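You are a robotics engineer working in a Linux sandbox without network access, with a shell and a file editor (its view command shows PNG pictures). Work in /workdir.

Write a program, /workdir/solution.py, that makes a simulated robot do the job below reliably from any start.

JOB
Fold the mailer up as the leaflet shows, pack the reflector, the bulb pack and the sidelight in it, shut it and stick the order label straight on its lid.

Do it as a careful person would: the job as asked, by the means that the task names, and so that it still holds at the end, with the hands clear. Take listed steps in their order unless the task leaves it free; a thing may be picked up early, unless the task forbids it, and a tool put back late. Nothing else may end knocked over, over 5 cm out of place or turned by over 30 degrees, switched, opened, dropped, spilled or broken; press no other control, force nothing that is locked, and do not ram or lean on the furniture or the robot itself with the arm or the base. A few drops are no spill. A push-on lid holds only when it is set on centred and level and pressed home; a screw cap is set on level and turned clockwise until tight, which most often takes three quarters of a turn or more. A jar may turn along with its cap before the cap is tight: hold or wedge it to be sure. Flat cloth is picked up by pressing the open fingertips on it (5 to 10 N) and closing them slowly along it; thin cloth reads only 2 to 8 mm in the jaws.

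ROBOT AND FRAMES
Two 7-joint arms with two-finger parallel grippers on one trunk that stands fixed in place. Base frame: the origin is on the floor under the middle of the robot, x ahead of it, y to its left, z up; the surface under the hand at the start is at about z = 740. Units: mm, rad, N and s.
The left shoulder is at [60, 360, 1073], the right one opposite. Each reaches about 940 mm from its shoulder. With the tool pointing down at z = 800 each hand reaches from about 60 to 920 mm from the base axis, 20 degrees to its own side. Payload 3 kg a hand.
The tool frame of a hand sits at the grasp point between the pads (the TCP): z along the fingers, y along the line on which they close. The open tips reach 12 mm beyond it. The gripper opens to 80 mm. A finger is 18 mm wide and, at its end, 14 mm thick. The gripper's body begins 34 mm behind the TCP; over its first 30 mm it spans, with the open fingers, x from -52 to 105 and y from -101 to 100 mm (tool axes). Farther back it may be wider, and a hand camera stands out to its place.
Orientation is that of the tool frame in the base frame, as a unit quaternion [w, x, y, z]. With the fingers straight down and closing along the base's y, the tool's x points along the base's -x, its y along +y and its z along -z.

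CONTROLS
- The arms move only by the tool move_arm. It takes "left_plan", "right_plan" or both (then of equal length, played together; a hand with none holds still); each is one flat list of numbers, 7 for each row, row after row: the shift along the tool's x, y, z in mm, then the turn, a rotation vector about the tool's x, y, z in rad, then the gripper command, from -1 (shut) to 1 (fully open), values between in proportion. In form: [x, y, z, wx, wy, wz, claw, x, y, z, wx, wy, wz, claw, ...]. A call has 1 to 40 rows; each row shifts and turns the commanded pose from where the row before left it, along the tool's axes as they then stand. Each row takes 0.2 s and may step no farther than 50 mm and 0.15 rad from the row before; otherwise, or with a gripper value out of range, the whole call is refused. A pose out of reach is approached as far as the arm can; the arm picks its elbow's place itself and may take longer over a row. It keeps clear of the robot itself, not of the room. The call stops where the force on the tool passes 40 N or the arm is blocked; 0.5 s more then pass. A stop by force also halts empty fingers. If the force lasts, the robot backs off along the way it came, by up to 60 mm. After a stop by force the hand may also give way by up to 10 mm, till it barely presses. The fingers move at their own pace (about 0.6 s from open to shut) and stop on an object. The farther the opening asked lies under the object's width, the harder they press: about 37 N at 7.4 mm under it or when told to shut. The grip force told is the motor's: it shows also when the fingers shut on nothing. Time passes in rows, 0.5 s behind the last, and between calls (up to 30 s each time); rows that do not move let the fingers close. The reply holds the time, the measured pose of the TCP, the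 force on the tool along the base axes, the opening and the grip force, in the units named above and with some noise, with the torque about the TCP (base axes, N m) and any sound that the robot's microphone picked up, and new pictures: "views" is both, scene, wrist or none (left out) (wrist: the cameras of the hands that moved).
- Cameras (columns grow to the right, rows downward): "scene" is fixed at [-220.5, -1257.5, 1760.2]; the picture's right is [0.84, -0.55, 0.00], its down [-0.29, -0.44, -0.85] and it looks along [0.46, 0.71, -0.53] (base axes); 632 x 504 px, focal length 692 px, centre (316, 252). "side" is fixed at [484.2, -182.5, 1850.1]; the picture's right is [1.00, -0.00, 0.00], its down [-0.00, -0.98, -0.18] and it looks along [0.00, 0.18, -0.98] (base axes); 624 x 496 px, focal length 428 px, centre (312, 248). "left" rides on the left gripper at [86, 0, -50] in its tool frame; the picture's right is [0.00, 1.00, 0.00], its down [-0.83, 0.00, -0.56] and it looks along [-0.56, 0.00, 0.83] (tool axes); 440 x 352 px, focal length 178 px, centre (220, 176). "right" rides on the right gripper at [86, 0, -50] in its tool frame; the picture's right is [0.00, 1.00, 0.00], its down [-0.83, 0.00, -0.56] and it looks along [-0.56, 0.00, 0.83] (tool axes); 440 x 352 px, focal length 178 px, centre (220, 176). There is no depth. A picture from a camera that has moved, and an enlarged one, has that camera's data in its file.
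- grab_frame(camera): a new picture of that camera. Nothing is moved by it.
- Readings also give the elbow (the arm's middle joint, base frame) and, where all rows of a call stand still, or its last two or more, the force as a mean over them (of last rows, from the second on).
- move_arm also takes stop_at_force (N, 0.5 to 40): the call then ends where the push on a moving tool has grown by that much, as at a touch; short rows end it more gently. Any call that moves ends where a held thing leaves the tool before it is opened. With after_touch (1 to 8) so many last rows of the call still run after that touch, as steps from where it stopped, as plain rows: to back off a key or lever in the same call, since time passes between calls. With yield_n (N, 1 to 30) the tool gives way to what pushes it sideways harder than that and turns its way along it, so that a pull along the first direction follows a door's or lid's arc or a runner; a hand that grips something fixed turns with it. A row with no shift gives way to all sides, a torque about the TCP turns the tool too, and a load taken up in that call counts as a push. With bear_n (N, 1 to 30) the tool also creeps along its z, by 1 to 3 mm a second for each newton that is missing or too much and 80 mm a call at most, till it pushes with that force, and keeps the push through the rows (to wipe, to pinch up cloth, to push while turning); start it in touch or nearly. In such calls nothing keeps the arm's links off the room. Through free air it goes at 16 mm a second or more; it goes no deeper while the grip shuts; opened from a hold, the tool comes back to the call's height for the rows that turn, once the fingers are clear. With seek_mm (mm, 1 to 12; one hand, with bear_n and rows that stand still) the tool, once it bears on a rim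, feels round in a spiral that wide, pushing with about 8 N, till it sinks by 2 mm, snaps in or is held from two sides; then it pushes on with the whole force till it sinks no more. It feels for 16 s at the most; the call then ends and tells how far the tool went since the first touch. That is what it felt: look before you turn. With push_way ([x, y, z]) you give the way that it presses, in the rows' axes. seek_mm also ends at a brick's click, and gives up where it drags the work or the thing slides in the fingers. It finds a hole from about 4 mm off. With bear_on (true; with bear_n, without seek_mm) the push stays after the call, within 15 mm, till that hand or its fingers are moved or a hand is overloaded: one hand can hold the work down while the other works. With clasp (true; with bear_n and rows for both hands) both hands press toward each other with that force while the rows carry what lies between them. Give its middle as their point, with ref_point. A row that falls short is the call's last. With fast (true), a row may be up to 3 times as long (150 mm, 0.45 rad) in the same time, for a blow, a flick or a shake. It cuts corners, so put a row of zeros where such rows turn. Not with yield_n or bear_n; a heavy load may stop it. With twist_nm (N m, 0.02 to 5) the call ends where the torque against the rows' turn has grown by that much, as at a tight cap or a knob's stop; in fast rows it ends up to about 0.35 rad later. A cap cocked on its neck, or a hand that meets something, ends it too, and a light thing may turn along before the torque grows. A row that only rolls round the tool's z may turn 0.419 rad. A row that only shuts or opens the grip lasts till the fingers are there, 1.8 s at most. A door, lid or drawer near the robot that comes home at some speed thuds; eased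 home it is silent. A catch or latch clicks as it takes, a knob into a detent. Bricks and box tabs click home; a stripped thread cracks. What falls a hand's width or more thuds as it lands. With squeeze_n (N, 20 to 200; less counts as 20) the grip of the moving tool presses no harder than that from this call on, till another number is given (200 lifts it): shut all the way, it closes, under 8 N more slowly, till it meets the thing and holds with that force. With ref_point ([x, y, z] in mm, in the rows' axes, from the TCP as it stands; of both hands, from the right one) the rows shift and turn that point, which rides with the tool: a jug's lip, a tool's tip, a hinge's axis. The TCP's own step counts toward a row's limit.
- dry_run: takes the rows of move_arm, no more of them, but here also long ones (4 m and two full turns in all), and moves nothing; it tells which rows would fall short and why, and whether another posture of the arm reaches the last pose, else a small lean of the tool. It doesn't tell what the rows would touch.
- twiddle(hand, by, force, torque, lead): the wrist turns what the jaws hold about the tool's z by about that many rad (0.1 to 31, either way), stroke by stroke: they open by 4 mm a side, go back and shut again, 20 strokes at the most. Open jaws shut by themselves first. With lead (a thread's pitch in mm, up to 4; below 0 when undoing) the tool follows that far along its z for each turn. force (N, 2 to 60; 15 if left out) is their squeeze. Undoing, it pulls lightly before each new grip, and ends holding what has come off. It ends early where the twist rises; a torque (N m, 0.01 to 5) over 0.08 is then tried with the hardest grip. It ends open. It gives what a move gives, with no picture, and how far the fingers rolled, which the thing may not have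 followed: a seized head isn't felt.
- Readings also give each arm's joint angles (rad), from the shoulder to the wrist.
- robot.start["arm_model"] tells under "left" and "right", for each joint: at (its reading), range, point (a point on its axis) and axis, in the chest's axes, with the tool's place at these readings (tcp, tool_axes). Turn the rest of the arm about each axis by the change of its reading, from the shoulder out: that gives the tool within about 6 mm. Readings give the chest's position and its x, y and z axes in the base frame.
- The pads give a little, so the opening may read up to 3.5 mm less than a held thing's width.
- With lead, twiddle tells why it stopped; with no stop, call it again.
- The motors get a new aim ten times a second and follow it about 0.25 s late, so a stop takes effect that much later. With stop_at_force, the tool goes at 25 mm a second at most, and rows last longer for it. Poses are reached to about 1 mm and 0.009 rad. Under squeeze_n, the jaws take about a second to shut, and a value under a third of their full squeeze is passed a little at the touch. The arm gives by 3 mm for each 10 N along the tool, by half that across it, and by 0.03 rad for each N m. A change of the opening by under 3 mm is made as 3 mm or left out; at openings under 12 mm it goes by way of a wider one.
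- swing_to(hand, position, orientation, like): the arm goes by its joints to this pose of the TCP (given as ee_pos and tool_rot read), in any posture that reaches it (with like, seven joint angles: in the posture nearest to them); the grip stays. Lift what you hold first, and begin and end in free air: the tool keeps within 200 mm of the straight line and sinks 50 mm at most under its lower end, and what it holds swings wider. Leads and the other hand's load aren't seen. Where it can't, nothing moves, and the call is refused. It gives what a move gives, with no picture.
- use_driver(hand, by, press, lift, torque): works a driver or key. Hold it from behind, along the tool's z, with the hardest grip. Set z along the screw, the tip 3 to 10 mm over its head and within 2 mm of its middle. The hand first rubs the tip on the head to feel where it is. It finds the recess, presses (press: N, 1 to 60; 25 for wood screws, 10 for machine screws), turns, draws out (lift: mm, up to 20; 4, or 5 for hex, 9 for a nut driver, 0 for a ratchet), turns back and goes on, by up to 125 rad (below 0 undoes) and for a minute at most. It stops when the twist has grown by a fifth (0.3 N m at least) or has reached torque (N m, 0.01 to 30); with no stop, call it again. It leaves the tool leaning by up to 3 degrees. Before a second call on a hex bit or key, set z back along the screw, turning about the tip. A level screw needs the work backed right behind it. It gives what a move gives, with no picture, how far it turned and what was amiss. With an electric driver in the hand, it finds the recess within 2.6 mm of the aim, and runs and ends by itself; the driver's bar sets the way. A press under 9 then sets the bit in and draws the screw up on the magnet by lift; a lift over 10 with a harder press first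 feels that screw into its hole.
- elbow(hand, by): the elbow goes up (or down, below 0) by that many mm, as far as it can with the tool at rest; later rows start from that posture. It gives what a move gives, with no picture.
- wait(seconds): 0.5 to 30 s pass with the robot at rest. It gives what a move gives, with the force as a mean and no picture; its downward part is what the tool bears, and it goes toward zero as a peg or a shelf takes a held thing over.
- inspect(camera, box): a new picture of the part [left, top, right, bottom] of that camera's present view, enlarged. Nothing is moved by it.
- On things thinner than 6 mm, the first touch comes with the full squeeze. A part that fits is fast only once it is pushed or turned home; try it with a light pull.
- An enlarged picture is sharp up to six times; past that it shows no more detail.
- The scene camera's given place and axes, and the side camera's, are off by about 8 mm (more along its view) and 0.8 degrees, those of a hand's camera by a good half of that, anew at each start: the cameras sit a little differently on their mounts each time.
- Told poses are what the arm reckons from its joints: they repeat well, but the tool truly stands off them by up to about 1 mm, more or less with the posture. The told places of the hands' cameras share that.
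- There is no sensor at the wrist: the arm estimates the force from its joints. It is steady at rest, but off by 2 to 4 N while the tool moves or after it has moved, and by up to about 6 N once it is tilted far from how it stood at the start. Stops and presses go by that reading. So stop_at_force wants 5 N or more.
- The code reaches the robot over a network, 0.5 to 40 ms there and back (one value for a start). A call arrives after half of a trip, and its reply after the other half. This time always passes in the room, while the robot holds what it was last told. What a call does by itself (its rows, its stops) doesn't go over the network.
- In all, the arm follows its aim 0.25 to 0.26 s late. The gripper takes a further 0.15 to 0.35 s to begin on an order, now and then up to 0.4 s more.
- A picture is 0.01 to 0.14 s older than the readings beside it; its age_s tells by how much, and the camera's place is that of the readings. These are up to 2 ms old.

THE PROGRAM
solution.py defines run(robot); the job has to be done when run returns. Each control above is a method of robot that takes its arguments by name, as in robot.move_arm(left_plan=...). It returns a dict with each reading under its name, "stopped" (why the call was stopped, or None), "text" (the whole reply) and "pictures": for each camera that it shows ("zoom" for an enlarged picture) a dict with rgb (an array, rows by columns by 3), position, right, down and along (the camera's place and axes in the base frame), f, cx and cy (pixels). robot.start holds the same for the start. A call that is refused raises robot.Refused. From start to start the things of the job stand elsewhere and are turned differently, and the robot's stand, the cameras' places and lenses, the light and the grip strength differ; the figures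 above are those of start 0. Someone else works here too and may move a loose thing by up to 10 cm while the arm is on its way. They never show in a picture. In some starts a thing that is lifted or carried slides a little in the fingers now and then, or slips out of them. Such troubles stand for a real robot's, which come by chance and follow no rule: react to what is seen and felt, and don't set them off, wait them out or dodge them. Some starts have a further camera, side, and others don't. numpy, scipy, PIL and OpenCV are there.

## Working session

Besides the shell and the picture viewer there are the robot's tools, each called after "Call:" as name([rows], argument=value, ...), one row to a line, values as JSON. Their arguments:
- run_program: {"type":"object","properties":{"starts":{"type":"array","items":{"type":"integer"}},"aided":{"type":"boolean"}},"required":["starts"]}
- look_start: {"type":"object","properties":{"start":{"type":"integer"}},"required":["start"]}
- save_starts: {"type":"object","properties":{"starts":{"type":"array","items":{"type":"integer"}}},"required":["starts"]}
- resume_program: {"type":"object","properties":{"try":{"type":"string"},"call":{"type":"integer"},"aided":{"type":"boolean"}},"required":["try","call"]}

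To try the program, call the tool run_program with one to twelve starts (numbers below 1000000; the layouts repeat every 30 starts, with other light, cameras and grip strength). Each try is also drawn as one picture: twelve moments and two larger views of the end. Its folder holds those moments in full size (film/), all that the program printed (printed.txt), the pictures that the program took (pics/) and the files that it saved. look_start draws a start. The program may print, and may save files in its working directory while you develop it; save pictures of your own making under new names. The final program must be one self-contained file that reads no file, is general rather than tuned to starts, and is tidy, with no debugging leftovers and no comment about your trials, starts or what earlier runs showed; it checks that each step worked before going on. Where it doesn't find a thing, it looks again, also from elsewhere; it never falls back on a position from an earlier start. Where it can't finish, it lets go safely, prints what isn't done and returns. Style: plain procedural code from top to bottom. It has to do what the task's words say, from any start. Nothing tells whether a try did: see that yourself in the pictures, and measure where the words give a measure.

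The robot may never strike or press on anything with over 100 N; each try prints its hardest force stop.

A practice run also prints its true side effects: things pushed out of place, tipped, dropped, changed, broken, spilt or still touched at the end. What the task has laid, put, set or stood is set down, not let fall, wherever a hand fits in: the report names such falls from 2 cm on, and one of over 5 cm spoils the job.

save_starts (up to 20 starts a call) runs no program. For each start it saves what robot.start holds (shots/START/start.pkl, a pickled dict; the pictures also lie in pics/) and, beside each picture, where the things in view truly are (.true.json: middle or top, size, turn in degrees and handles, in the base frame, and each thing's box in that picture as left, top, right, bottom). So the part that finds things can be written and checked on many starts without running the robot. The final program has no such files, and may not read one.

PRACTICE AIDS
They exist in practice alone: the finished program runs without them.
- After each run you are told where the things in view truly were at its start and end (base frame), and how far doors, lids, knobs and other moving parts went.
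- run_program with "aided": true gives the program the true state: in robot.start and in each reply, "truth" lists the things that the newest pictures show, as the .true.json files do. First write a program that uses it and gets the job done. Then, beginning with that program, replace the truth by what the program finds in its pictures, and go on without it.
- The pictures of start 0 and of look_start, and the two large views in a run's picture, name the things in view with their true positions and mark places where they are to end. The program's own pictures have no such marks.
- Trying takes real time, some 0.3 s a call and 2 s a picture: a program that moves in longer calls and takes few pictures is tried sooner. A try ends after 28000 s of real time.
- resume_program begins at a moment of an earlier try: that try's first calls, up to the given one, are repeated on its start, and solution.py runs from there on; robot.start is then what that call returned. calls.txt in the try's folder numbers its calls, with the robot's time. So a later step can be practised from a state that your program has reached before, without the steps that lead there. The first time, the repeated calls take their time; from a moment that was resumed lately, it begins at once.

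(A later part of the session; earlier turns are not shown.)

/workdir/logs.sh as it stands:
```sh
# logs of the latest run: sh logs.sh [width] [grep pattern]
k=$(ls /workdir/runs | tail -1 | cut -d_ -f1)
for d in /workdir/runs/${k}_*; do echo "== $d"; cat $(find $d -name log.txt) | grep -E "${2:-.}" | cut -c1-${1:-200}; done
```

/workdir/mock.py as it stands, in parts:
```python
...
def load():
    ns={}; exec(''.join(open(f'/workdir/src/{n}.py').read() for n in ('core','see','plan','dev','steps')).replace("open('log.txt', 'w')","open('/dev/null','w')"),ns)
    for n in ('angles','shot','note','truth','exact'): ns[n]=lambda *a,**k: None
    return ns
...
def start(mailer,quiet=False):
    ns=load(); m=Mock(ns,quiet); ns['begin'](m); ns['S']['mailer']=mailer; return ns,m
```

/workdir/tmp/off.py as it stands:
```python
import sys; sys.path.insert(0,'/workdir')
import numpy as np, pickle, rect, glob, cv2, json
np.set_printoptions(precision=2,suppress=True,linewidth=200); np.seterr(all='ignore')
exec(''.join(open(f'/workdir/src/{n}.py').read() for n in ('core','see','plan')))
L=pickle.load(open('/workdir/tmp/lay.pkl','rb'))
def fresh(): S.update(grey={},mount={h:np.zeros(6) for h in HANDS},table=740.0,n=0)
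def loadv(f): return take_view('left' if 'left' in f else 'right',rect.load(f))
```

Call:
run_program(starts=[5,9], aided=true)

```text
start 5: the program ran to its end; ended at 180 s after 102 calls; force stops 0; side effects: none; picture: runs/053_start5/film.png
truly, at the start (base frame, mm): mailer middle [736.0, -32.0, 741.0], turned 77.0 degrees; reflector middle [559.0, 216.0, 748.0], turned -66.0 degrees; mailer inside top [732.0, -31.0, 743.0], turned 77.0 degrees; bulb pack middle [654.0, 229.0, 748.0], turned -29.0 degrees; sidelight middle [648.0, 339.0, 748.0], turned -18.0 degrees; order label middle [519.0, -300.0, 816.0], turned -99.0 degrees; label feeder middle [573.0, -308.0, 777.0], turned -99.0 degrees; mailer left back ear middle [632.0, -119.0, 741.0], turned to 0.0 degrees (shut 90.0, open 0.0); mailer left lid wing middle [553.0, -93.0, 741.0], turned to 0.0 degrees (shut 90.0, open 0.0); mailer left inner wall middle [694.0, -216.0, 741.0], turned to -0.0 degrees (shut 90.0, open 0.0); mailer left wall top middle [701.0, -183.0, 741.0], turned to -0.0 degrees (shut 90.0, open 0.0); mailer left outer wall middle [709.0, -149.0, 741.0], turned to -0.0 degrees (shut 90.0, open 0.0); mailer lid middle [576.0, 5.0, 741.0], turned to -0.0 degrees (shut 90.0, open 0.0); mailer back wall middle [655.0, -13.0, 741.0], turned to -0.0 degrees (shut 90.0, open 0.0); mailer left front ear middle [791.0, -155.0, 741.0], turned to -0.0 degrees (shut 90.0, open 0.0); mailer tuck flap middle [500.0, 22.0, 741.0], turned to -0.0 degrees (shut 90.0, open 0.0)
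truly, at the end (base frame, mm): mailer middle [663.0, 56.0, 742.0], turned 0.0 degrees; reflector middle [628.0, 525.0, 748.0], turned 0.0 degrees; mailer inside top [663.0, 60.0, 743.0], turned 0.0 degrees; bulb pack middle [808.0, 389.0, 748.0], turned 0.0 degrees; sidelight middle [704.0, 420.0, 748.0], turned -1.0 degrees; order label middle [519.0, -300.0, 816.0], turned -99.0 degrees; mailer lid middle [663.0, 220.0, 742.0], turned to 0.1 degrees (shut 90.0, open 0.0); mailer back wall middle [663.0, 139.0, 741.0], turned to 0.0 degrees (shut 90.0, open 0.0); mailer right lid wing middle [763.0, 220.0, 742.0], turned to 0.2 degrees (shut 90.0, open 0.0); mailer tuck flap middle [664.0, 298.0, 742.0], turned to -0.1 degrees (shut 90.0, open 0.0); mailer right back ear middle [771.0, 137.0, 742.0], turned to 1.0 degrees (shut 90.0, open 0.0); mailer left lid wing middle [563.0, 220.0, 742.0], turned to 0.1 degrees (shut 90.0, open 0.0); mailer left back ear middle [555.0, 138.0, 742.0], turned to 0.9 degrees (shut 90.0, open 0.0); mailer right outer wall middle [783.0, 55.0, 742.0], turned to 0.0 degrees (shut 90.0, open 0.0); mailer front wall middle [663.0, 1.0, 773.0], turned to 84.6 degrees (shut 90.0, open 0.0); mailer right wall top middle [818.0, 55.0, 742.0], turned to 0.0 degrees (shut 90.0, open 0.0)
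truly, parts that move: mailer left back ear turns from 90 (shut) to 0 (open) degrees: 0 at the start, 0 to 1 on the way, 0.9 at the end; mailer left lid wing turns from 90 (shut) to 0 (open) degrees: 0 at the start, 0 to 0.1 on the way, 0.1 at the end; mailer left inner wall turns from 90 (shut) to 0 (open) degrees: -0 at the start, -0 to -0 on the way, 0 at the end; mailer left wall top turns from 90 (shut) to 0 (open) degrees: -0 at the start, -0 to -0 on the way, -0 at the end; mailer left outer wall turns from 90 (shut) to 0 (open) degrees: -0 at the start, -0 to -0 on the way, 0 at the end; mailer lid turns from 90 (shut) to 0 (open) degrees: -0 at the start, -0 to 0.3 on the way, 0.1 at the end; mailer back wall turns from 90 (shut) to 0 (open) degrees: -0 at the start, -0 to 0.1 on the way, 0 at the end; mailer left front ear turns from 90 (shut) to 0 (open) degrees: -0 at the start, -19.3 to 0.1 on the way, -7.4 at the end
the arm was stopped: a pose is out of reach

start 9: the program ran to its end; ended at 193 s after 107 calls; force stops 0; side effects: none; picture: runs/053_start9/film.png
truly, at the start (base frame, mm): mailer middle [402.0, -63.0, 741.0], turned -112.0 degrees; reflector middle [281.0, 283.0, 748.0], turned -68.0 degrees; mailer inside top [406.0, -64.0, 743.0], turned -112.0 degrees; bulb pack middle [515.0, 328.0, 748.0], turned -128.0 degrees; sidelight middle [400.0, 285.0, 748.0], turned 153.0 degrees; order label middle [424.0, -430.0, 816.0], turned -84.0 degrees; mailer lid middle [554.0, -126.0, 741.0], turned to -0.0 degrees (shut 90.0, open 0.0); mailer back wall middle [479.0, -95.0, 741.0], turned to -0.0 degrees (shut 90.0, open 0.0); mailer right lid wing middle [516.0, -218.0, 741.0], turned to 0.0 degrees (shut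 90.0, open 0.0); mailer right back ear middle [436.0, -193.0, 741.0], turned to 0.0 degrees (shut 90.0, open 0.0); mailer tuck flap middle [626.0, -155.0, 741.0], turned to -0.0 degrees (shut 90.0, open 0.0); mailer left lid wing middle [592.0, -33.0, 741.0], turned to 0.0 degrees (shut 90.0, open 0.0); mailer left back ear middle [518.0, 5.0, 741.0], turned to 0.0 degrees (shut 90.0, open 0.0); mailer right outer wall middle [356.0, -174.0, 741.0], turned to -0.0 degrees (shut 90.0, open 0.0); mailer right wall top middle [343.0, -206.0, 741.0], turned to -0.0 degrees (shut 90.0, open 0.0); mailer left inner wall middle [474.0, 112.0, 741.0], turned to -0.0 degrees (shut 90.0, open 0.0)
truly, at the end (base frame, mm): mailer middle [465.0, -67.0, 741.0], turned -1.0 degrees; reflector middle [499.0, 436.0, 748.0], turned 180.0 degrees; mailer inside top [465.0, -63.0, 743.0], turned -1.0 degrees; bulb pack middle [575.0, 331.0, 748.0], turned 180.0 degrees; sidelight middle [394.0, 391.0, 748.0], turned 180.0 degrees; order label middle [424.0, -430.0, 816.0], turned -84.0 degrees; mailer lid middle [467.0, 97.0, 742.0], turned to 0.0 degrees (shut 90.0, open 0.0); mailer back wall middle [466.0, 16.0, 742.0], turned to 0.0 degrees (shut 90.0, open 0.0); mailer right lid wing middle [568.0, 96.0, 742.0], turned to 0.2 degrees (shut 90.0, open 0.0); mailer tuck flap middle [469.0, 175.0, 742.0], turned to -0.2 degrees (shut 90.0, open 0.0); mailer right back ear middle [574.0, 13.0, 742.0], turned to 0.9 degrees (shut 90.0, open 0.0); mailer left lid wing middle [367.0, 98.0, 742.0], turned to 0.1 degrees (shut 90.0, open 0.0); mailer left back ear middle [359.0, 16.0, 742.0], turned to 0.5 degrees (shut 90.0, open 0.0); mailer right outer wall middle [585.0, -69.0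, 742.0], turned to 0.0 degrees (shut 90.0, open 0.0); mailer front wall middle [465.0, -121.0, 773.0], turned to 85.2 degrees (shut 90.0, open 0.0); mailer right wall top middle [620.0, -69.0, 742.0], turned to 0.0 degrees (shut 90.0, open 0.0)
truly, parts that move: mailer lid turns from 90 (shut) to 0 (open) degrees: -0 at the start, -0 to 0.2 on the way, 0 at the end; mailer back wall turns from 90 (shut) to 0 (open) degrees: -0 at the start, -0 to 0.1 on the way, 0 at the end; mailer right lid wing turns from 90 (shut) to 0 (open) degrees: 0 at the start, 0 to 0.2 on the way, 0.2 at the end; mailer right back ear turns from 90 (shut) to 0 (open) degrees: 0 at the start, 0 to 1.3 on the way, 0.9 at the end; mailer tuck flap turns from 90 (shut) to 0 (open) degrees: -0 at the start, -0.2 to -0 on the way, -0.2 at the end; mailer left lid wing turns from 90 (shut) to 0 (open) degrees: 0 at the start, 0 to 0.1 on the way, 0.1 at the end; mailer left back ear turns from 90 (shut) to 0 (open) degrees: 0 at the start, 0 to 0.5 on the way, 0.5 at the end; mailer right outer wall turns from 90 (shut) to 0 (open) degrees: -0 at the start, -0 to -0 on the way, 0 at the end
the arm was stopped: a pose is out of reach
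```

```bash
cd /workdir && sh logs.sh 190 | awk '/^==|stroke/{p=1} /^blank/{p=0} p' | grep -v "drift\|^#"; sh logs.sh 100 drift | awk 'NR%4==0' | head -30
```

```text
== /workdir/runs/053_start5
stroke (((131.5, 78), (-131.5, 78)), ((90, 0), (0, 22))) [736. -32.  77.] [713. -13.  43.]
  look#60 [726.2 -16.2  47.4] moved [13.5 -3.4  4.6] 0.91
stroke (((131.5, 78), (-131.5, 78)), ((90, 0), (90, 0))) [726. -16.  47.] [724. -18.  43.]
  look#67 [724.5 -18.5  42.9] moved [ 0.5 -0.1 -0.2] 0.92
stroke (((131.5, 78), (-131.5, 78)), ((90, 0), (90, 0))) [725. -19.  43.] [722. -21.  39.]
  look#74 [723.  -20.   38.6] moved [ 0.9  0.5 -0. ] 0.92
stroke (((26, 269.2), (26, -113.3)), ((90, 0), (0, 22))) [723. -20.  39.] [662.  56.   0.]
  look#81 [675.3  54.5   3.9] moved [13.3 -1.8  3.9] 0.91
stroke (((26, 269.2), (26, -113.3)), ((90, 0), (90, 0))) [675.  54.   4.] [662.  56.   0.]
  look#88 [662.6  55.    0.1] moved [ 0.6 -1.2  0.1] 0.92
SAVE crosswise n=88 {'folded': set(), 'mailer': [662.59, 55.03, 0.12]}
   #94  (663, 56, 0, 0) fw=142 lfe=-14 rfe=-14
  look#100 [663.1  56.   -0.3] moved [ 0.5  1.  -0.4] 0.85
  bare (-60, -30, 30, 60) (-68,) (3,) 1 1.0
front True
   #101  (663, 56, 0, 0) fw=85 lfe=-7
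SAVE front n=101 {'folded': {'front wall'}, 'mailer': [663.11, 56.03, -0.29]}
TROUBLE the arm was stopped: a pose is out of reach
== /workdir/runs/053_start9
stroke (((-131.5, 78), (131.5, 78)), ((90, 0), (90, 0))) [ 402.  -63. -112.] [430. -69. -45.]
  look#79 [428.  -67.5 -46.6] moved [-2.4  1.5 -1.7] 0.95
stroke (((26, 269.2), (26, -113.3)), ((0, 22), (0, 22))) [428. -67. -47.] [466. -68.  -0.]
  look#86 [455.7 -67.8  -6.6] moved [-10.3   0.2  -6.6] 0.91
stroke (((26, 269.2), (26, -113.3)), ((90, 0), (90, 0))) [456. -68.  -7.] [466. -68.  -0.]
  look#93 [465.9 -68.2  -0.1] moved [-0.1 -0.2 -0.1] 0.92
SAVE crosswise n=93 {'folded': set(), 'mailer': [465.88, -68.22, -0.14]}
   #99  (465, -67, -1, 0) fw=143 lfe=-16 rfe=-16
  look#105 [465.7 -67.6  -0.6] moved [-0.2  0.6 -0.5] 0.86
  bare (-60, -30, 30, 60) (-68,) (3,) 1 1.0
front True
   #106  (465, -67, -1, 0) fw=85 lfe=-9
SAVE front n=106 {'folded': {'front wall'}, 'mailer': [465.67, -67.61, -0.62]}
TROUBLE the arm was stopped: a pose is out of reach
    drift#30 l [ 0.3 -0.6  0.5] [ 1. -2.  4.]
    drift#54 r [ 0.1 -0.  -0. ] [-3. -1.  4.]
    drift#68 r [-0.  -0.6  0.3] [1. 2. 1.]
    drift#82 r [-0.4 -0.3  1.2] [ 0. -2. -4.]
    drift#16 l [-0.2 -0.2 -0.5] [-4.  0. -1.]
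    drift#42 r [-0.9 -0.4 -0.2] [-0.  3. -2.]
    drift#61 r [-1.2 -0.4  0.9] [0. 2. 2.]
    drift#80 l [-0.1 -1.2 -0.3] [ 0.  4. -5.]
    drift#94 l [-0.5  0.2  1. ] [ 0.  2. -0.]
```

```bash
cd /workdir && for d in runs/053_*; do tail -4 $d/log.txt | cut -c1-250; tail -2 $d/calls.txt; done; grep -n "def \|^[A-Z]" mock.py | head -30
```

```text
   #101  (663, 56, 0, 0) fw=85 lfe=-7
SAVE front n=101 {'folded': {'front wall'}, 'mailer': [663.11, 56.03, -0.29]}
#102 t180 r p 25 158 122 e 10.1 20.0 -106.4 F 1 3 -3 w50  right hand out of reach, approached as far as the arm can: row 15 (row 15: the arm would meet the other arm; short by 25.0 mm and 0.122 rad)
TROUBLE the arm was stopped: a pose is out of reach
101 174.9 s grab_frame
102 180.4 s move_arm
   #106  (465, -67, -1, 0) fw=85 lfe=-9
SAVE front n=106 {'folded': {'front wall'}, 'mailer': [465.67, -67.61, -0.62]}
#107 t193 r p 24 154 124 e 10.9 24.3 -108.8 F -1 1 -3 w50  right hand out of reach, approached as far as the arm can: row 14 (row 14: joint 1, 7 at its end (1 is at the shoulder); short by 6.0 mm and 0.017 rad)
TROUBLE the arm was stopped: a pose is out of reach
106 188.8 s grab_frame
107 193.1 s move_arm
5:def load():
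9:def seg(a,b,n=8): return np.linspace(a,b,n)
11:    def __init__(s,ns,quiet=False):
14:    def reading(s):
19:    def arm(s,h):
24:    def wait(s,seconds): s.t+=seconds; return s.reading()
25:    def move_arm(s,left_plan=None,right_plan=None,**k):
44:def start(mailer,quiet=False):
```

```bash
cd /workdir && python3 - <<'EOF'
import pickle,numpy as np
s=pickle.load(open('shots/9/start.pkl','rb'))
for h in ('left','right'):
    m=s['arm_model'][h]
    print(h,m.keys() if hasattr(m,'keys') else type(m))
    for j in m['joints']: print('  ',j)
    print(m['tcp'],m['tool_axes'])
print(s['chest position'])
EOF
cat mock.py
```

```text
left dict_keys(['at', 'range', 'point', 'axis', 'slides', 'tcp', 'tool_axes'])
# runs step code against a kinematic mock; prints table / hand-hand / arm-arm clearance and joint margins per call
import geo, numpy as np, sys, pickle, inspect
from geo import V, Rv, MY
from scipy.spatial.transform import Rotation as Rot
def load():
    ns={}; exec(''.join(open(f'/workdir/src/{n}.py').read() for n in ('core','see','plan','dev','steps')).replace("open('log.txt', 'w')","open('/dev/null','w')"),ns)
    for n in ('angles','shot','note','truth','exact'): ns[n]=lambda *a,**k: None
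    return ns
def seg(a,b,n=8): return np.linspace(a,b,n)
class Mock:
    def __init__(s,ns,quiet=False):
        s.ns=ns; s.P={h:[V(470,400*k,1030),geo.orient(180),80.] for h,k in(('left',1),('right',-1))}; s.q={h:None for h in s.P}; s.t=0; s.trace=[]; s.quiet=quiet; s.worst={}
        s.start=s.reading(); s.A=None
    def reading(s):
        r={'stopped':None,'text':'','t':s.t}
        for h,(p,R,g) in s.P.items():
            q=Rot.from_matrix(R).as_quat(); r[h+'_ee_pos']=list(p); r[h+'_tool_rot']=[q[3],*q[:3]]; r[h+'_width']=g; r[h+'_contact_force']=[0,0,0]
        return r
    def arm(s,h):
        p,R,g=s.P[h]; m=MY if h=='right' else np.eye(3)
        s.q[h],e,P=geo.ik(m@p,m@R@m,s.q[h],8 if s.q[h] is not None else 40)
        pts=np.vstack([seg(P[3],P[4]),seg(P[4],P[6],3),seg(P[6],m@(p-110*R[:,2]),4)])@m
        return e,geo.margin(s.q[h]),pts
    def wait(s,seconds): s.t+=seconds; return s.reading()
    def move_arm(s,left_plan=None,right_plan=None,**k):
        plans={h:np.reshape(v,(-1,7)) for h,v in(('left',left_plan),('right',right_plan)) if v is not None}
        n=len(next(iter(plans.values()))); tab=(99,''); hh=aa=az=999; jm=(99,0); ee=0; pan=(99,)
        for i in range(n):
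            for h,rows in plans.items():
                r=rows[i]; assert np.linalg.norm(r[:3])<=50 and np.linalg.norm(r[3:6])<=.15
                p,R,g=s.P[h]; s.P[h]=[p+R@r[:3],R@Rv(r[3:6]),(r[6]+1)*40]
            arms={h:s.arm(h) for h in s.P}
            for h in plans:
                z={n:c[:,2].min()-740 for n,c in geo.hand_corners(*s.P[h]).items() if not n.startswith(('tip','mid','up'))}; kk=min(z,key=z.get); tab=min(tab,(round(z[kk]),kk))
                ee=max(ee,arms[h][0]); jm=min(jm,arms[h][1]); az=min(az,arms[h][2][:11,2].min()-740-60)
            if np.linalg.norm(s.P['left'][0]-s.P['right'][0])<420: hh=min(hh,min(geo.hand_dist(geo.hand_points(*s.P['left'],20),*s.P['right']).values()))
            aa=min(aa,np.linalg.norm(arms['left'][2][:,None]-arms['right'][2][None],axis=2).min()-115)
            s.trace.append({h:tuple(v) for h,v in s.P.items()})
        s.t+=.2*n+.5
        fr=[f for f in inspect.stack() if f.function not in('move_arm','order','move_both','move','travel','grip')][0]
        bad=tab[0]<6 or hh<22 or aa<15 or jm[0]<6 or ee>3 or az<10
        if bad or not s.quiet: print(f"{'!!' if bad else '  '}{fr.function[:16]:16} {'+'.join(h[0] for h in plans)} n{n} t{s.t:.0f} table{tab} hands {hh:.0f} arms {aa:.0f} wrist {az:.0f} joint{jm} err {ee:.0f}")
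        return s.reading()
def start(mailer,quiet=False):
    ns=load(); m=Mock(ns,quiet); ns['begin'](m); ns['S']['mailer']=mailer; return ns,mTraceback (most recent call last):
  File "<stdin>", line 6, in <module>
KeyError: 'joints'
```

```bash
cd /workdir && sed -n 1,200p geo.py | cut -c1-220 | head -75
```

```text
# offline geometry: hand boxes, mailer panels, arm kinematics
import numpy as np, pickle, cv2
from scipy.spatial.transform import Rotation as Rot
rad=np.radians
V=lambda *a: np.array(a,float)
def Rv(v): return Rot.from_rotvec(v).as_matrix()
def Rz(a): c,s=np.cos(rad(a)),np.sin(rad(a)); return np.array([[c,-s,0],[s,c,0],[0,0,1]])
def Ry(a): c,s=np.cos(rad(a)),np.sin(rad(a)); return np.array([[c,0,s],[0,1,0],[-s,0,c]])
def Rx(a): c,s=np.cos(rad(a)),np.sin(rad(a)); return np.array([[1,0,0],[0,c,-s],[0,s,c]])
def orient(az,lean=0,toward=0): return Rz(toward)@Ry(lean)@Rz(az-toward)@np.diag([1.,-1,-1])
def orient2(az,lx,ly): return orient(az,np.hypot(lx,ly),np.degrees(np.arctan2(ly,lx)))
I3=np.eye(3)
def bx(x,y,z,R=I3): return (V(np.mean(x),np.mean(y),np.mean(z)),V(np.ptp(x),np.ptp(y),np.ptp(z))/2,R)
def hand_boxes(g):
    B={}
    for s,n in((1,'p'),(-1,'m')):
        B['tip'+n]=bx((-9,9),(s*g/2,s*(g/2+13.5)),(-5.5,12))
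        B['mid'+n]=bx((-9,9),(s*g/2,s*(g/2+17)),(-12,-5.5))
        B['mid2'+n]=bx((-9.5,9.5),(s*g/2,s*(g/2+21)),(-19,-12))
        B['up'+n]=bx((-10,10),(s*g/2,s*(g/2+24)),(-34,-19))
    B['b1']=bx((-19,19),(-100,100),(-48,-34)); B['b2']=bx((-23,23),(-100,100),(-70,-48)); B['b3']=bx((-27,27),(-100,100),(-108,-70))
    B['black']=bx((-52,-30),(-22,22),(-82,-45))
    B['cam']=(V(90,0,-64),V(13,13,13),Ry(-34)); B['brk']=(V(52,0,-80),V(28,8,5),Ry(-22))
    B['l7a']=bx((-44,44),(-25,25),(-215,-108)); B['l7b']=bx((-25,25),(-44,44),(-215,-108)); B['l7c']=(V(0,0,-161),V(36,36,53),I3)
    return B
CORN=np.array([[i,j,k] for i in(-1,1) for j in(-1,1) for k in(-1,1)],float)
def hand_dist(P,p,R,g,skip=()):
    Q=(P-p)@R; out={}
    for n,(c,h,Rb) in hand_boxes(g).items():
        if n in skip: continue
        d=np.abs((Q-c)@Rb)-h
        out[n]=float((np.linalg.norm(np.maximum(d,0),axis=1)+np.minimum(d.max(1),0)).min())
    return out
def hand_corners(p,R,g): return {n:(c+(CORN*h)@Rb.T)@R.T+p for n,(c,h,Rb) in hand_boxes(g).items()}
def hand_points(p,R,g,step=12):
    out=[]
    for n,(c,h,Rb) in hand_boxes(g).items():
        G=np.stack(np.meshgrid(*[np.linspace(-1,1,max(2,int(2*x/step)+1)) for x in h]),-1).reshape(-1,3)
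        G=G[np.abs(G).max(1)>.999]; out.append((c+(G*h)@Rb.T)@R.T+p)
    return np.vstack(out)
def mir(P): return [(-x,y) for x,y in P]
EARF=[(85,-54),(131,-54),(131,-96),(108,-110),(85,-112)]; EARB=[(x,-y) for x,y in EARF]
WING=[(77.2,116),(97,120),(110,131),(122,145),(131,159),(131,187),(77.2,205)]
def rc(x0,x1,y0,y1): return [(x0,y0),(x1,y0),(x1,y1),(x0,y1)]
# name: (parent, outline, hinge point, hinge axis)
PAN={'base':(None,rc(-88.2,88.2,-51.5,51.5),None,None),
 'front':('base',rc(-85,85,-114.5,-51.5),(0,-51.5),(-1,0)),'back':('base',rc(-85,85,51.5,114.5),(0,51.5),(1,0)),
 'lid':('back',rc(-77.2,77.2,114.5,214.2),(0,114.5),(1,0)),
 'flap':('lid',[(-72,214.2),(72,214.2),(72,250),(66,264),(52,270),(-52,270),(-66,264),(-72,250)],(0,214.2),(1,0))}
for s,n,f in((1,'R',lambda P:P),(-1,'L',mir)):
    PAN['ef'+n]=('front',f(EARF),(85*s,0),(0,-s)); PAN['eb'+n]=('back',f(EARB),(85*s,0),(0,-s)); PAN['w'+n]=('lid',f(WING),(77.2*s,0),(0,-s))
    PAN['o'+n]=('base',f(rc(88.2,151.2,-52.5,52.5)),(88.2*s,0),(0,-s)); PAN['t'+n]=('o'+n,f(rc(151.2,158,-50,50)),(151.2*s,0),(0,-s)); PAN['i'+n]=('t'+n,f(rc(158,218,-48.5,48.5)),(158*s,0),(0,-s))
def fill(poly,step=6):
    poly=np.array(poly,np.float32); pts=[]
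    for a,b in zip(poly,np.roll(poly,1,0)): pts+=list(np.linspace(a,b,int(np.linalg.norm(a-b)/3)+2))
    for x in np.arange(poly[:,0].min(),poly[:,0].max(),step):
        for y in np.arange(poly[:,1].min(),poly[:,1].max(),step):
            if cv2.pointPolygonTest(poly,(float(x),float(y)),False)>0: pts.append((x,y))
    pts=np.array(pts,float); return np.c_[pts,np.full(len(pts),1.5)]
FILL={n:fill(v[1],9) for n,v in PAN.items()}
def frames(A):
    F={}
    for n,(par,_,pt,ax) in PAN.items():
        if par is None: F[n]=(I3,np.zeros(3)); continue
        R=Rv(V(*ax,0)*rad(A.get(n,0))); h=V(*pt,1.5); Rp,tp=F[par]
        F[n]=(Rp@R,Rp@(h-R@h)+tp)
    return F
def points(A,names=None):
    F=frames(A); return {n:FILL[n]@F[n][0].T+F[n][1] for n in (names or PAN)}
def outlines(A):
    F=frames(A); return {n:np.c_[np.array(v[1],float),np.full(len(v[1]),1.5)]@F[n][0].T+F[n][1] for n,v in PAN.items()}
def report(A,p,R,g,lim=12):
    out=[]
    for n,P in points(A).items():
        d=hand_dist(P,p,R,g); k=min(d,key=d.get)
```

```bash
cd /workdir && sed -n 76,200p geo.py | cut -c1-240; python3 - <<'EOF'
import pickle,numpy as np
s=pickle.load(open('shots/9/start.pkl','rb'))
m=s['arm_model']['left']
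print(np.degrees(np.array(m['range'])).round().tolist()); print(np.degrees(np.array(s['arm_model']['right']['range'])).round().tolist())
EOF
```

```text
        if d[k]-1.5<lim: out.append((round(d[k]-1.5,1),n,k))
    z={n:c[:,2].min() for n,c in hand_corners(p,R,g).items()}; k=min(z,key=z.get)
    if z[k]<lim: out.append((round(z[k],1),'table',k))
    return sorted(out)
def draw(scenes,fn,view=(-60,25),size=420,scale=0.85):
    ims=[]
    for A,hands in scenes:
        im=np.full((size,size,3),255,np.uint8); az,el=view
        d=-V(np.cos(rad(el))*np.cos(rad(az)),np.cos(rad(el))*np.sin(rad(az)),np.sin(rad(el))); r=np.cross(d,V(0,0,1)); r/=np.linalg.norm(r); dn=np.cross(d,r)
        pr=lambda P:np.int32(np.c_[(P-V(0,0,70))@r,(P-V(0,0,70))@dn]*scale+size/2)
        for n,P in outlines(A).items(): cv2.polylines(im,[pr(P)],True,(30,90,160),1,cv2.LINE_AA)
        for (p,R,g),col in zip(hands,((200,0,0),(0,140,0))):
            for n,C in hand_corners(p,R,g).items(): cv2.polylines(im,[cv2.convexHull(pr(C))],True,col,1,cv2.LINE_AA)
        ims.append(im)
    while len(ims)%4: ims.append(np.full((size,size,3),255,np.uint8))
    cv2.imwrite(fn,np.vstack([np.hstack(ims[i:i+4]) for i in range(0,len(ims),4)]))
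# left arm (mirror poses for the right one)
AM=pickle.load(open('/workdir/shots/0/start.pkl','rb'))['arm_model']['left']
Q0=np.array(AM['at']); LIM=np.array(AM['range']); PT=np.array(AM['point'])+V(0,0,1073); AX=np.array(AM['axis']); AX/=np.linalg.norm(AX,axis=1)[:,None]
T0=np.array(AM['tcp'])+V(0,0,1073); R0=np.array(AM['tool_axes']).T
def fk(q):
    R=I3; t=np.zeros(3); P=[]; A=[]
    for i in range(7):
        P.append(R@PT[i]+t); A.append(R@AX[i]); Ri=Rv(AX[i]*(q[i]-Q0[i])); t=R@(PT[i]-Ri@PT[i])+t; R=R@Ri
    return R@T0+t,R@R0,np.array(P),np.array(A)
def ik(p,R,q=None,it=60):
    q=(Q0 if q is None else q).copy(); mid=LIM.mean(1); rng=np.ptp(LIM,axis=1)/2
    for _ in range(it):
        pp,RR,P,A=fk(q); e=np.r_[(p-pp)/300,Rot.from_matrix(R@RR.T).as_rotvec()]
        J=np.vstack([np.cross(A,pp-P).T/300,A.T]); Jp=J.T@np.linalg.inv(J@J.T+1e-4*np.eye(6))
        u=(q-mid)/rng; dq=Jp@e+(np.eye(7)-Jp@J)@(-0.5*u**7-0.05*(q-Q0)*V(0,0,1,0,0,0,0))
        q=np.clip(q+dq*min(1,.4/np.abs(dq).max()),LIM[:,0],LIM[:,1])
    pp,RR,P,A=fk(q)
    return q,np.linalg.norm(p-pp)+300*np.linalg.norm(Rot.from_matrix(R@RR.T).as_rotvec()),P
MY=np.diag([1.,-1,1])
def margin(q): m=np.minimum(q-LIM[:,0],LIM[:,1]-q); return int(np.degrees(m.min())),int(m.argmin())+1
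[[-164.0, 164.0], [-99.0, 99.0], [-164.0, 164.0], [6.0, 174.0], [-164.0, 164.0], [-33.0, 179.0], [-209.0, 119.0]]
[[-164.0, 164.0], [-99.0, 99.0], [-164.0, 164.0], [6.0, 174.0], [-164.0, 164.0], [-33.0, 179.0], [-209.0, 119.0]]
```

```bash
cd /workdir && cat tmp/t11.py | cut -c1-260 | head -30
```

```text
exec(open('/workdir/tmp/off.py').read())
import time
EDGE=dict(zip(range(20),[448,296,332,308,328,452,236,200,300,204,248,300,248,400,204,240,228,252,220,212]))
FOOT={0:(904,244,972,-176),1:(724,144,776,-276),2:(840,180,828,-236),3:(780,60,780,-370),4:(772,270,804,-140),5:(960,270,960,-150),6:(708,220,708,-200),7:(712,120,720,-300),8:(836,180,772,-230),9:(704,150,704,-270),10:(756,150,780,-270),11:(796,260,868,-150),1
END={0:556,2:550,3:480,4:640,5:640,6:600,7:500,9:520,10:500,12:550,13:560,14:490,17:600}
fresh()
for n in range(20):
    T=L[n]; S['mailer']=vec(*T['mailer']['centre'][:2],T['mailer']['yaw']); S['label']=vec(*T['order label']['centre'][:2],T['order label']['yaw'])
    f=FOOT[n]; ys=MAP[0,:,1]; S['leaflet']=np.where((ys<f[1]+16)&(ys>f[3]-16),np.interp(ys,[f[3],f[1]],[f[2],f[0]]),2000); S['near']=EDGE[n]; S['end']=END.get(n,490)
    choose_places(); out=f"{n:2} B{S['crosswise'][:2].round()} A{S['facing'][:2].round()}"; t=time.time()
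    G={g:vec(*T[g]['centre'][:2]) for g in GOODS}
    try:
        for g in GOODS:
            if in_the_way(G[g]): G[g]=parking_place(G[g],[q for k,q in G.items() if k!=g],['left']); pass
        for k in range(7):
            if abs(wrap(S['mailer'][2]))<4 and np.linalg.norm(S['mailer'][:2]-S['crosswise'][:2])<12: break
            y=wrap(S['mailer'][2]); r=next_stroke(y) or next_stroke(y-360*np.sign(y))
            if not r: raise Trouble('no room')
            e,P=r; S['mailer']=P[-1]; out+=f" | {P[0][2]:.0f}>{P[-1][2]:.0f} n{len(P)} Y{max(e[0][0][1],e[0][1][1]):.0f} {e[1][0][1]},{e[1][1][1]}"
    except Trouble as e: out+=' !!'+str(e)
    print(out,round(time.time()-t,1))
```

```bash
cd /workdir && python3 tmp/t11.py | cut -c1-150
```

```text
 0 B[658.   5.] A[558.  95.] | 58>45 n4 Y78 0,0 | 45>0 n11 Y269 0,0 0.9
 1 B[482. -80.] A[490.   0.] | -122>-44 n19 Y78 0,0 | -44>-0 n11 Y269 0,0 1.6
 2 B[542. -60.] A[490.  30.] | 162>136 n7 Y269 0,0 | 136>44 n22 Y78 0,0 | 44>0 n11 Y269 0,0 2.6
 3 B[518. -80.] A[490.   0.] | -17>-0 n15 Y269 0,22 0.2
 4 B[530. -32.] A[490.  58.] | -111>-44 n16 Y78 0,0 | -44>-0 n11 Y269 0,0 0.8
 5 B[662.  56.] A[562. 146.] | 77>43 n9 Y78 0,22 | 43>0 n11 Y269 0,22 1.0
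 6 B[466. -55.] A[490.  35.] | -105>-39 n16 Y78 0,0 | -39>-0 n10 Y269 0,0 1.2
 7 B[470. -80.] A[490.   0.] | 131>44 n21 Y78 0,0 | 44>0 n11 Y269 0,0 2.2
 8 B[510. -80.] A[490.  10.] | -53>-0 n13 Y269 0,0 0.3
 9 B[462. -67.] A[490.  23.] | -112>-45 n16 Y78 0,0 | -45>-0 n11 Y269 0,0 0.9
10 B[500. -54.] A[490.  36.] | 115>44 n17 Y78 0,0 | 44>0 n11 Y269 0,0 1.7
11 B[510. -49.] A[490.  41.] | 74>44 n8 Y78 0,0 | 44>0 n11 Y269 0,0 1.0
12 B[462. -80.] A[490.   0.] | 124>44 n19 Y78 0,0 | 44>0 n11 Y269 0,0 1.1
13 B[610. -80.] A[510.   0.] | -180>-132 n12 Y269 0,22 | -132>-44 n21 Y78 0,0 | -44>-0 n11 Y269 0,0 2.6
14 B[442. -80.] A[489.   0.] | 14>0 n6 Y269 0,0 0.1
15 B[500. -52.] A[490.  38.] | -76>-45 n8 Y78 0,0 | -45>-0 n11 Y269 0,0 1.0
16 B[442. -80.] A[489.   0.] | -97>-44 n13 Y78 0,0 | -44>-0 n11 Y269 0,0 1.4
17 B[450.  35.] A[490. 125.] | -78>-43 n9 Y78 0,0 | -43>-0 n11 Y269 0,0 0.9
18 B[422. -80.] A[469.   3.] | -112>-40 n18 Y78 0,0 | -40>-0 n10 Y269 0,0 1.7
19 B[494.  23.] A[490. 113.] | -70>-44 n7 Y-76 0,0 | -44>-0 n11 Y269 0,0 1.2
```

```bash
cd /workdir && for r in 040 044 045 046 047; do echo "== $r"; sed -n '/^def run/,$p' runs/${r}_*/solution.py | cut -c1-200 | head -32; done; grep -h "lab\|shot" runs/047_*/log.txt | cut -c1-200 | head -20
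```

```text
== 040
def run(robot):
    begin(robot, 230); S['mailer'] = (474, -1, -91); S['watch'] = ('side', 'left')
    hold_box('right'); lean_lid_back('left'); let_go_box('right'); rest('right')
    take_good('reflector', (519, 399, -1)); put_in('reflector', -45, 2, 14, 17)
    take_good('bulb pack', (620, 299, 180)); put_in('bulb pack', -2, 4, 21.5, 0)
    take_good('sidelight', (730, 300, 178)); put_in('sidelight', 43, 4, 28, -15)
    withdraw('left')
    shot('side'); shot('scene')
== 044
def run(robot):
    begin(robot, 323); S['mailer'] = (476, 5, -90); S['watch'] = ('side', 'right')
    shut_lid('right')
    let_go_box('left'); rest(*HANDS)
    shot('side'); shot('scene')
== 045
def run(robot):
    begin(robot, 350); S['mailer'] = (476, 5, -91); S['watch'] = ('side', 'right')
    def see(P, half):
        S['n'] += 1; S['cams']['right'] = robot.grab_frame(camera='right')['pictures']['right']; zoom_at('right', P, half)
    travel('right', (vec(400, -556, 740 + 130), attitude(195), 80), 200); see((354, -568, 816), 60)
    travel('right', (vec(380, -470, 740 + 140), attitude(105, 30, 105), 80), 200); see((354, -568, 806), 60)
    travel('right', (vec(380, -470, 740 + 90), attitude(105, 45, 105), 80), 100); see((354, -568, 806), 60)
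    rest('right')
    S['n'] += 1; S['cams']['side'] = robot.grab_frame(camera='side')['pictures']['side']
    robot.inspect(camera='side', box=[190, 50, 290, 130])
== 046
def run(robot):
    begin(robot, 350); S['mailer'] = (476, 5, -91); S['watch'] = ('side', 'right')
    L = (354, -568, 815.5, -75)
    travel('right', label_grip(L, 30, (35, 0, 4)), 150)
    move('right', [label_grip(L, 30)], step=8); see('right', L[:3], 50)
    move('right', [label_grip(L, 0)] * 4); see('right', L[:3], 50); see('side', L[:3], 90)
    move('right', [label_grip(L, 0, (0, 0, 15))], step=3); see('right', L[:3], 50)
    move('right', [label_grip(L, 0, (0, 0, 60))], step=4); see('right', vec(*L[:3]) + vec(0, 0, 40), 60); see('side', vec(*L[:3]) + vec(0, 0, 40), 90)
== 047
def run(robot):
    begin(robot, 363); S['mailer'] = (476, 5, -91); S['watch'] = ('side', 'right'); S['aim']['right'] = (*measured('right'), 0)
    stick_label(); rest(*HANDS); shot('side', half=100); log(truth()['order label'])
    label [14.   2.2 78. ] 0.0 21 [803.0, 833.0]
    label [14.   2.2 78. ] 0.0 33 [803.0, 833.0]
    label [16.   2.3 75. ] 0.0 20 [803.0, 827.0]
    label [18.   2.3 64. ] 1.0 2 [803.0, 806.0]
    label [54.9  4.  65. ] -1.0 2 [804.0, 806.0]
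    label [54.9  4.  65. ] -1.0 2 [804.0, 806.0]
    shot#387 ([478.0, -32.0, 741.0], -93.0, 0) lfe=89 liw=88 llw=93 low=90 lwt=91 l=91 rfe=89 riw=92 rlw=89 row=90 rwt=88
{'name': 'order label', 'centre': [479.0, -50.0, 805.0], 'size': [76.0, 58.0, 0.0], 'yaw': -92.0, 'tilt': 2, 'foot_top_z': [804.0, 806.0]}
```

```bash
cd /workdir && cat src/main.py && git -C /workdir status 2>/dev/null | head -3; grep -n "def press_down" -A8 src/steps.py | head -12; grep -n "press_down('right', (35" src/steps.py; grep -n "travel_both" src/*.py | head
```

```text
def run(robot):
    begin(robot); S['quiet'] = 1
    try:
        survey(); choose_places(); log(S['crosswise'], S['facing'])
        clear_the_way(); lay_crosswise(); save('crosswise')
        for name, stage, *args in (('front', front_wall), ('back', back_wall), ('ears r', ears, 'right'), ('ears l', ears, 'left'), ('side l', side_wall, 'left'), ('side r', side_wall, 'right')):
            ok = stage(*args); log(name, ok); angles(); save(name)
            if not ok: break
    except Trouble as e:
        log('TROUBLE', e); print(e)
3:def press_down(hand, point, R, opening, height=120.0, side=1):
4-    """Presses the fingertips on the card at `point`, which holds the mailer on the table."""
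5-    lowest = vec(6 * -np.sign(round(R[2, 0], 2)), 0, 9)
6-    touch = on_mailer((*point, 6), R, opening, lowest, side)
7-    travel(hand, shifted(touch, (0, 0, 8)), height)
8-    move(hand, [shifted(touch, (0, 0, -4))], step=2)
9-
10-
11-def withdraw(hand, height=130.0):
42:    press_down('right', (35, 172), attitude(90, 42, 270), 50)
src/core.py:155:def travel_both(poses, height):
src/core.py:165:    travel_both({hand: pose}, height)
src/core.py:173:    travel_both({hand: rest_pose(hand) for hand in hands}, 290)
src/move_things.py:103:        travel_both(clasp_poses(places[0], clasp, 7, 10), 120)
```

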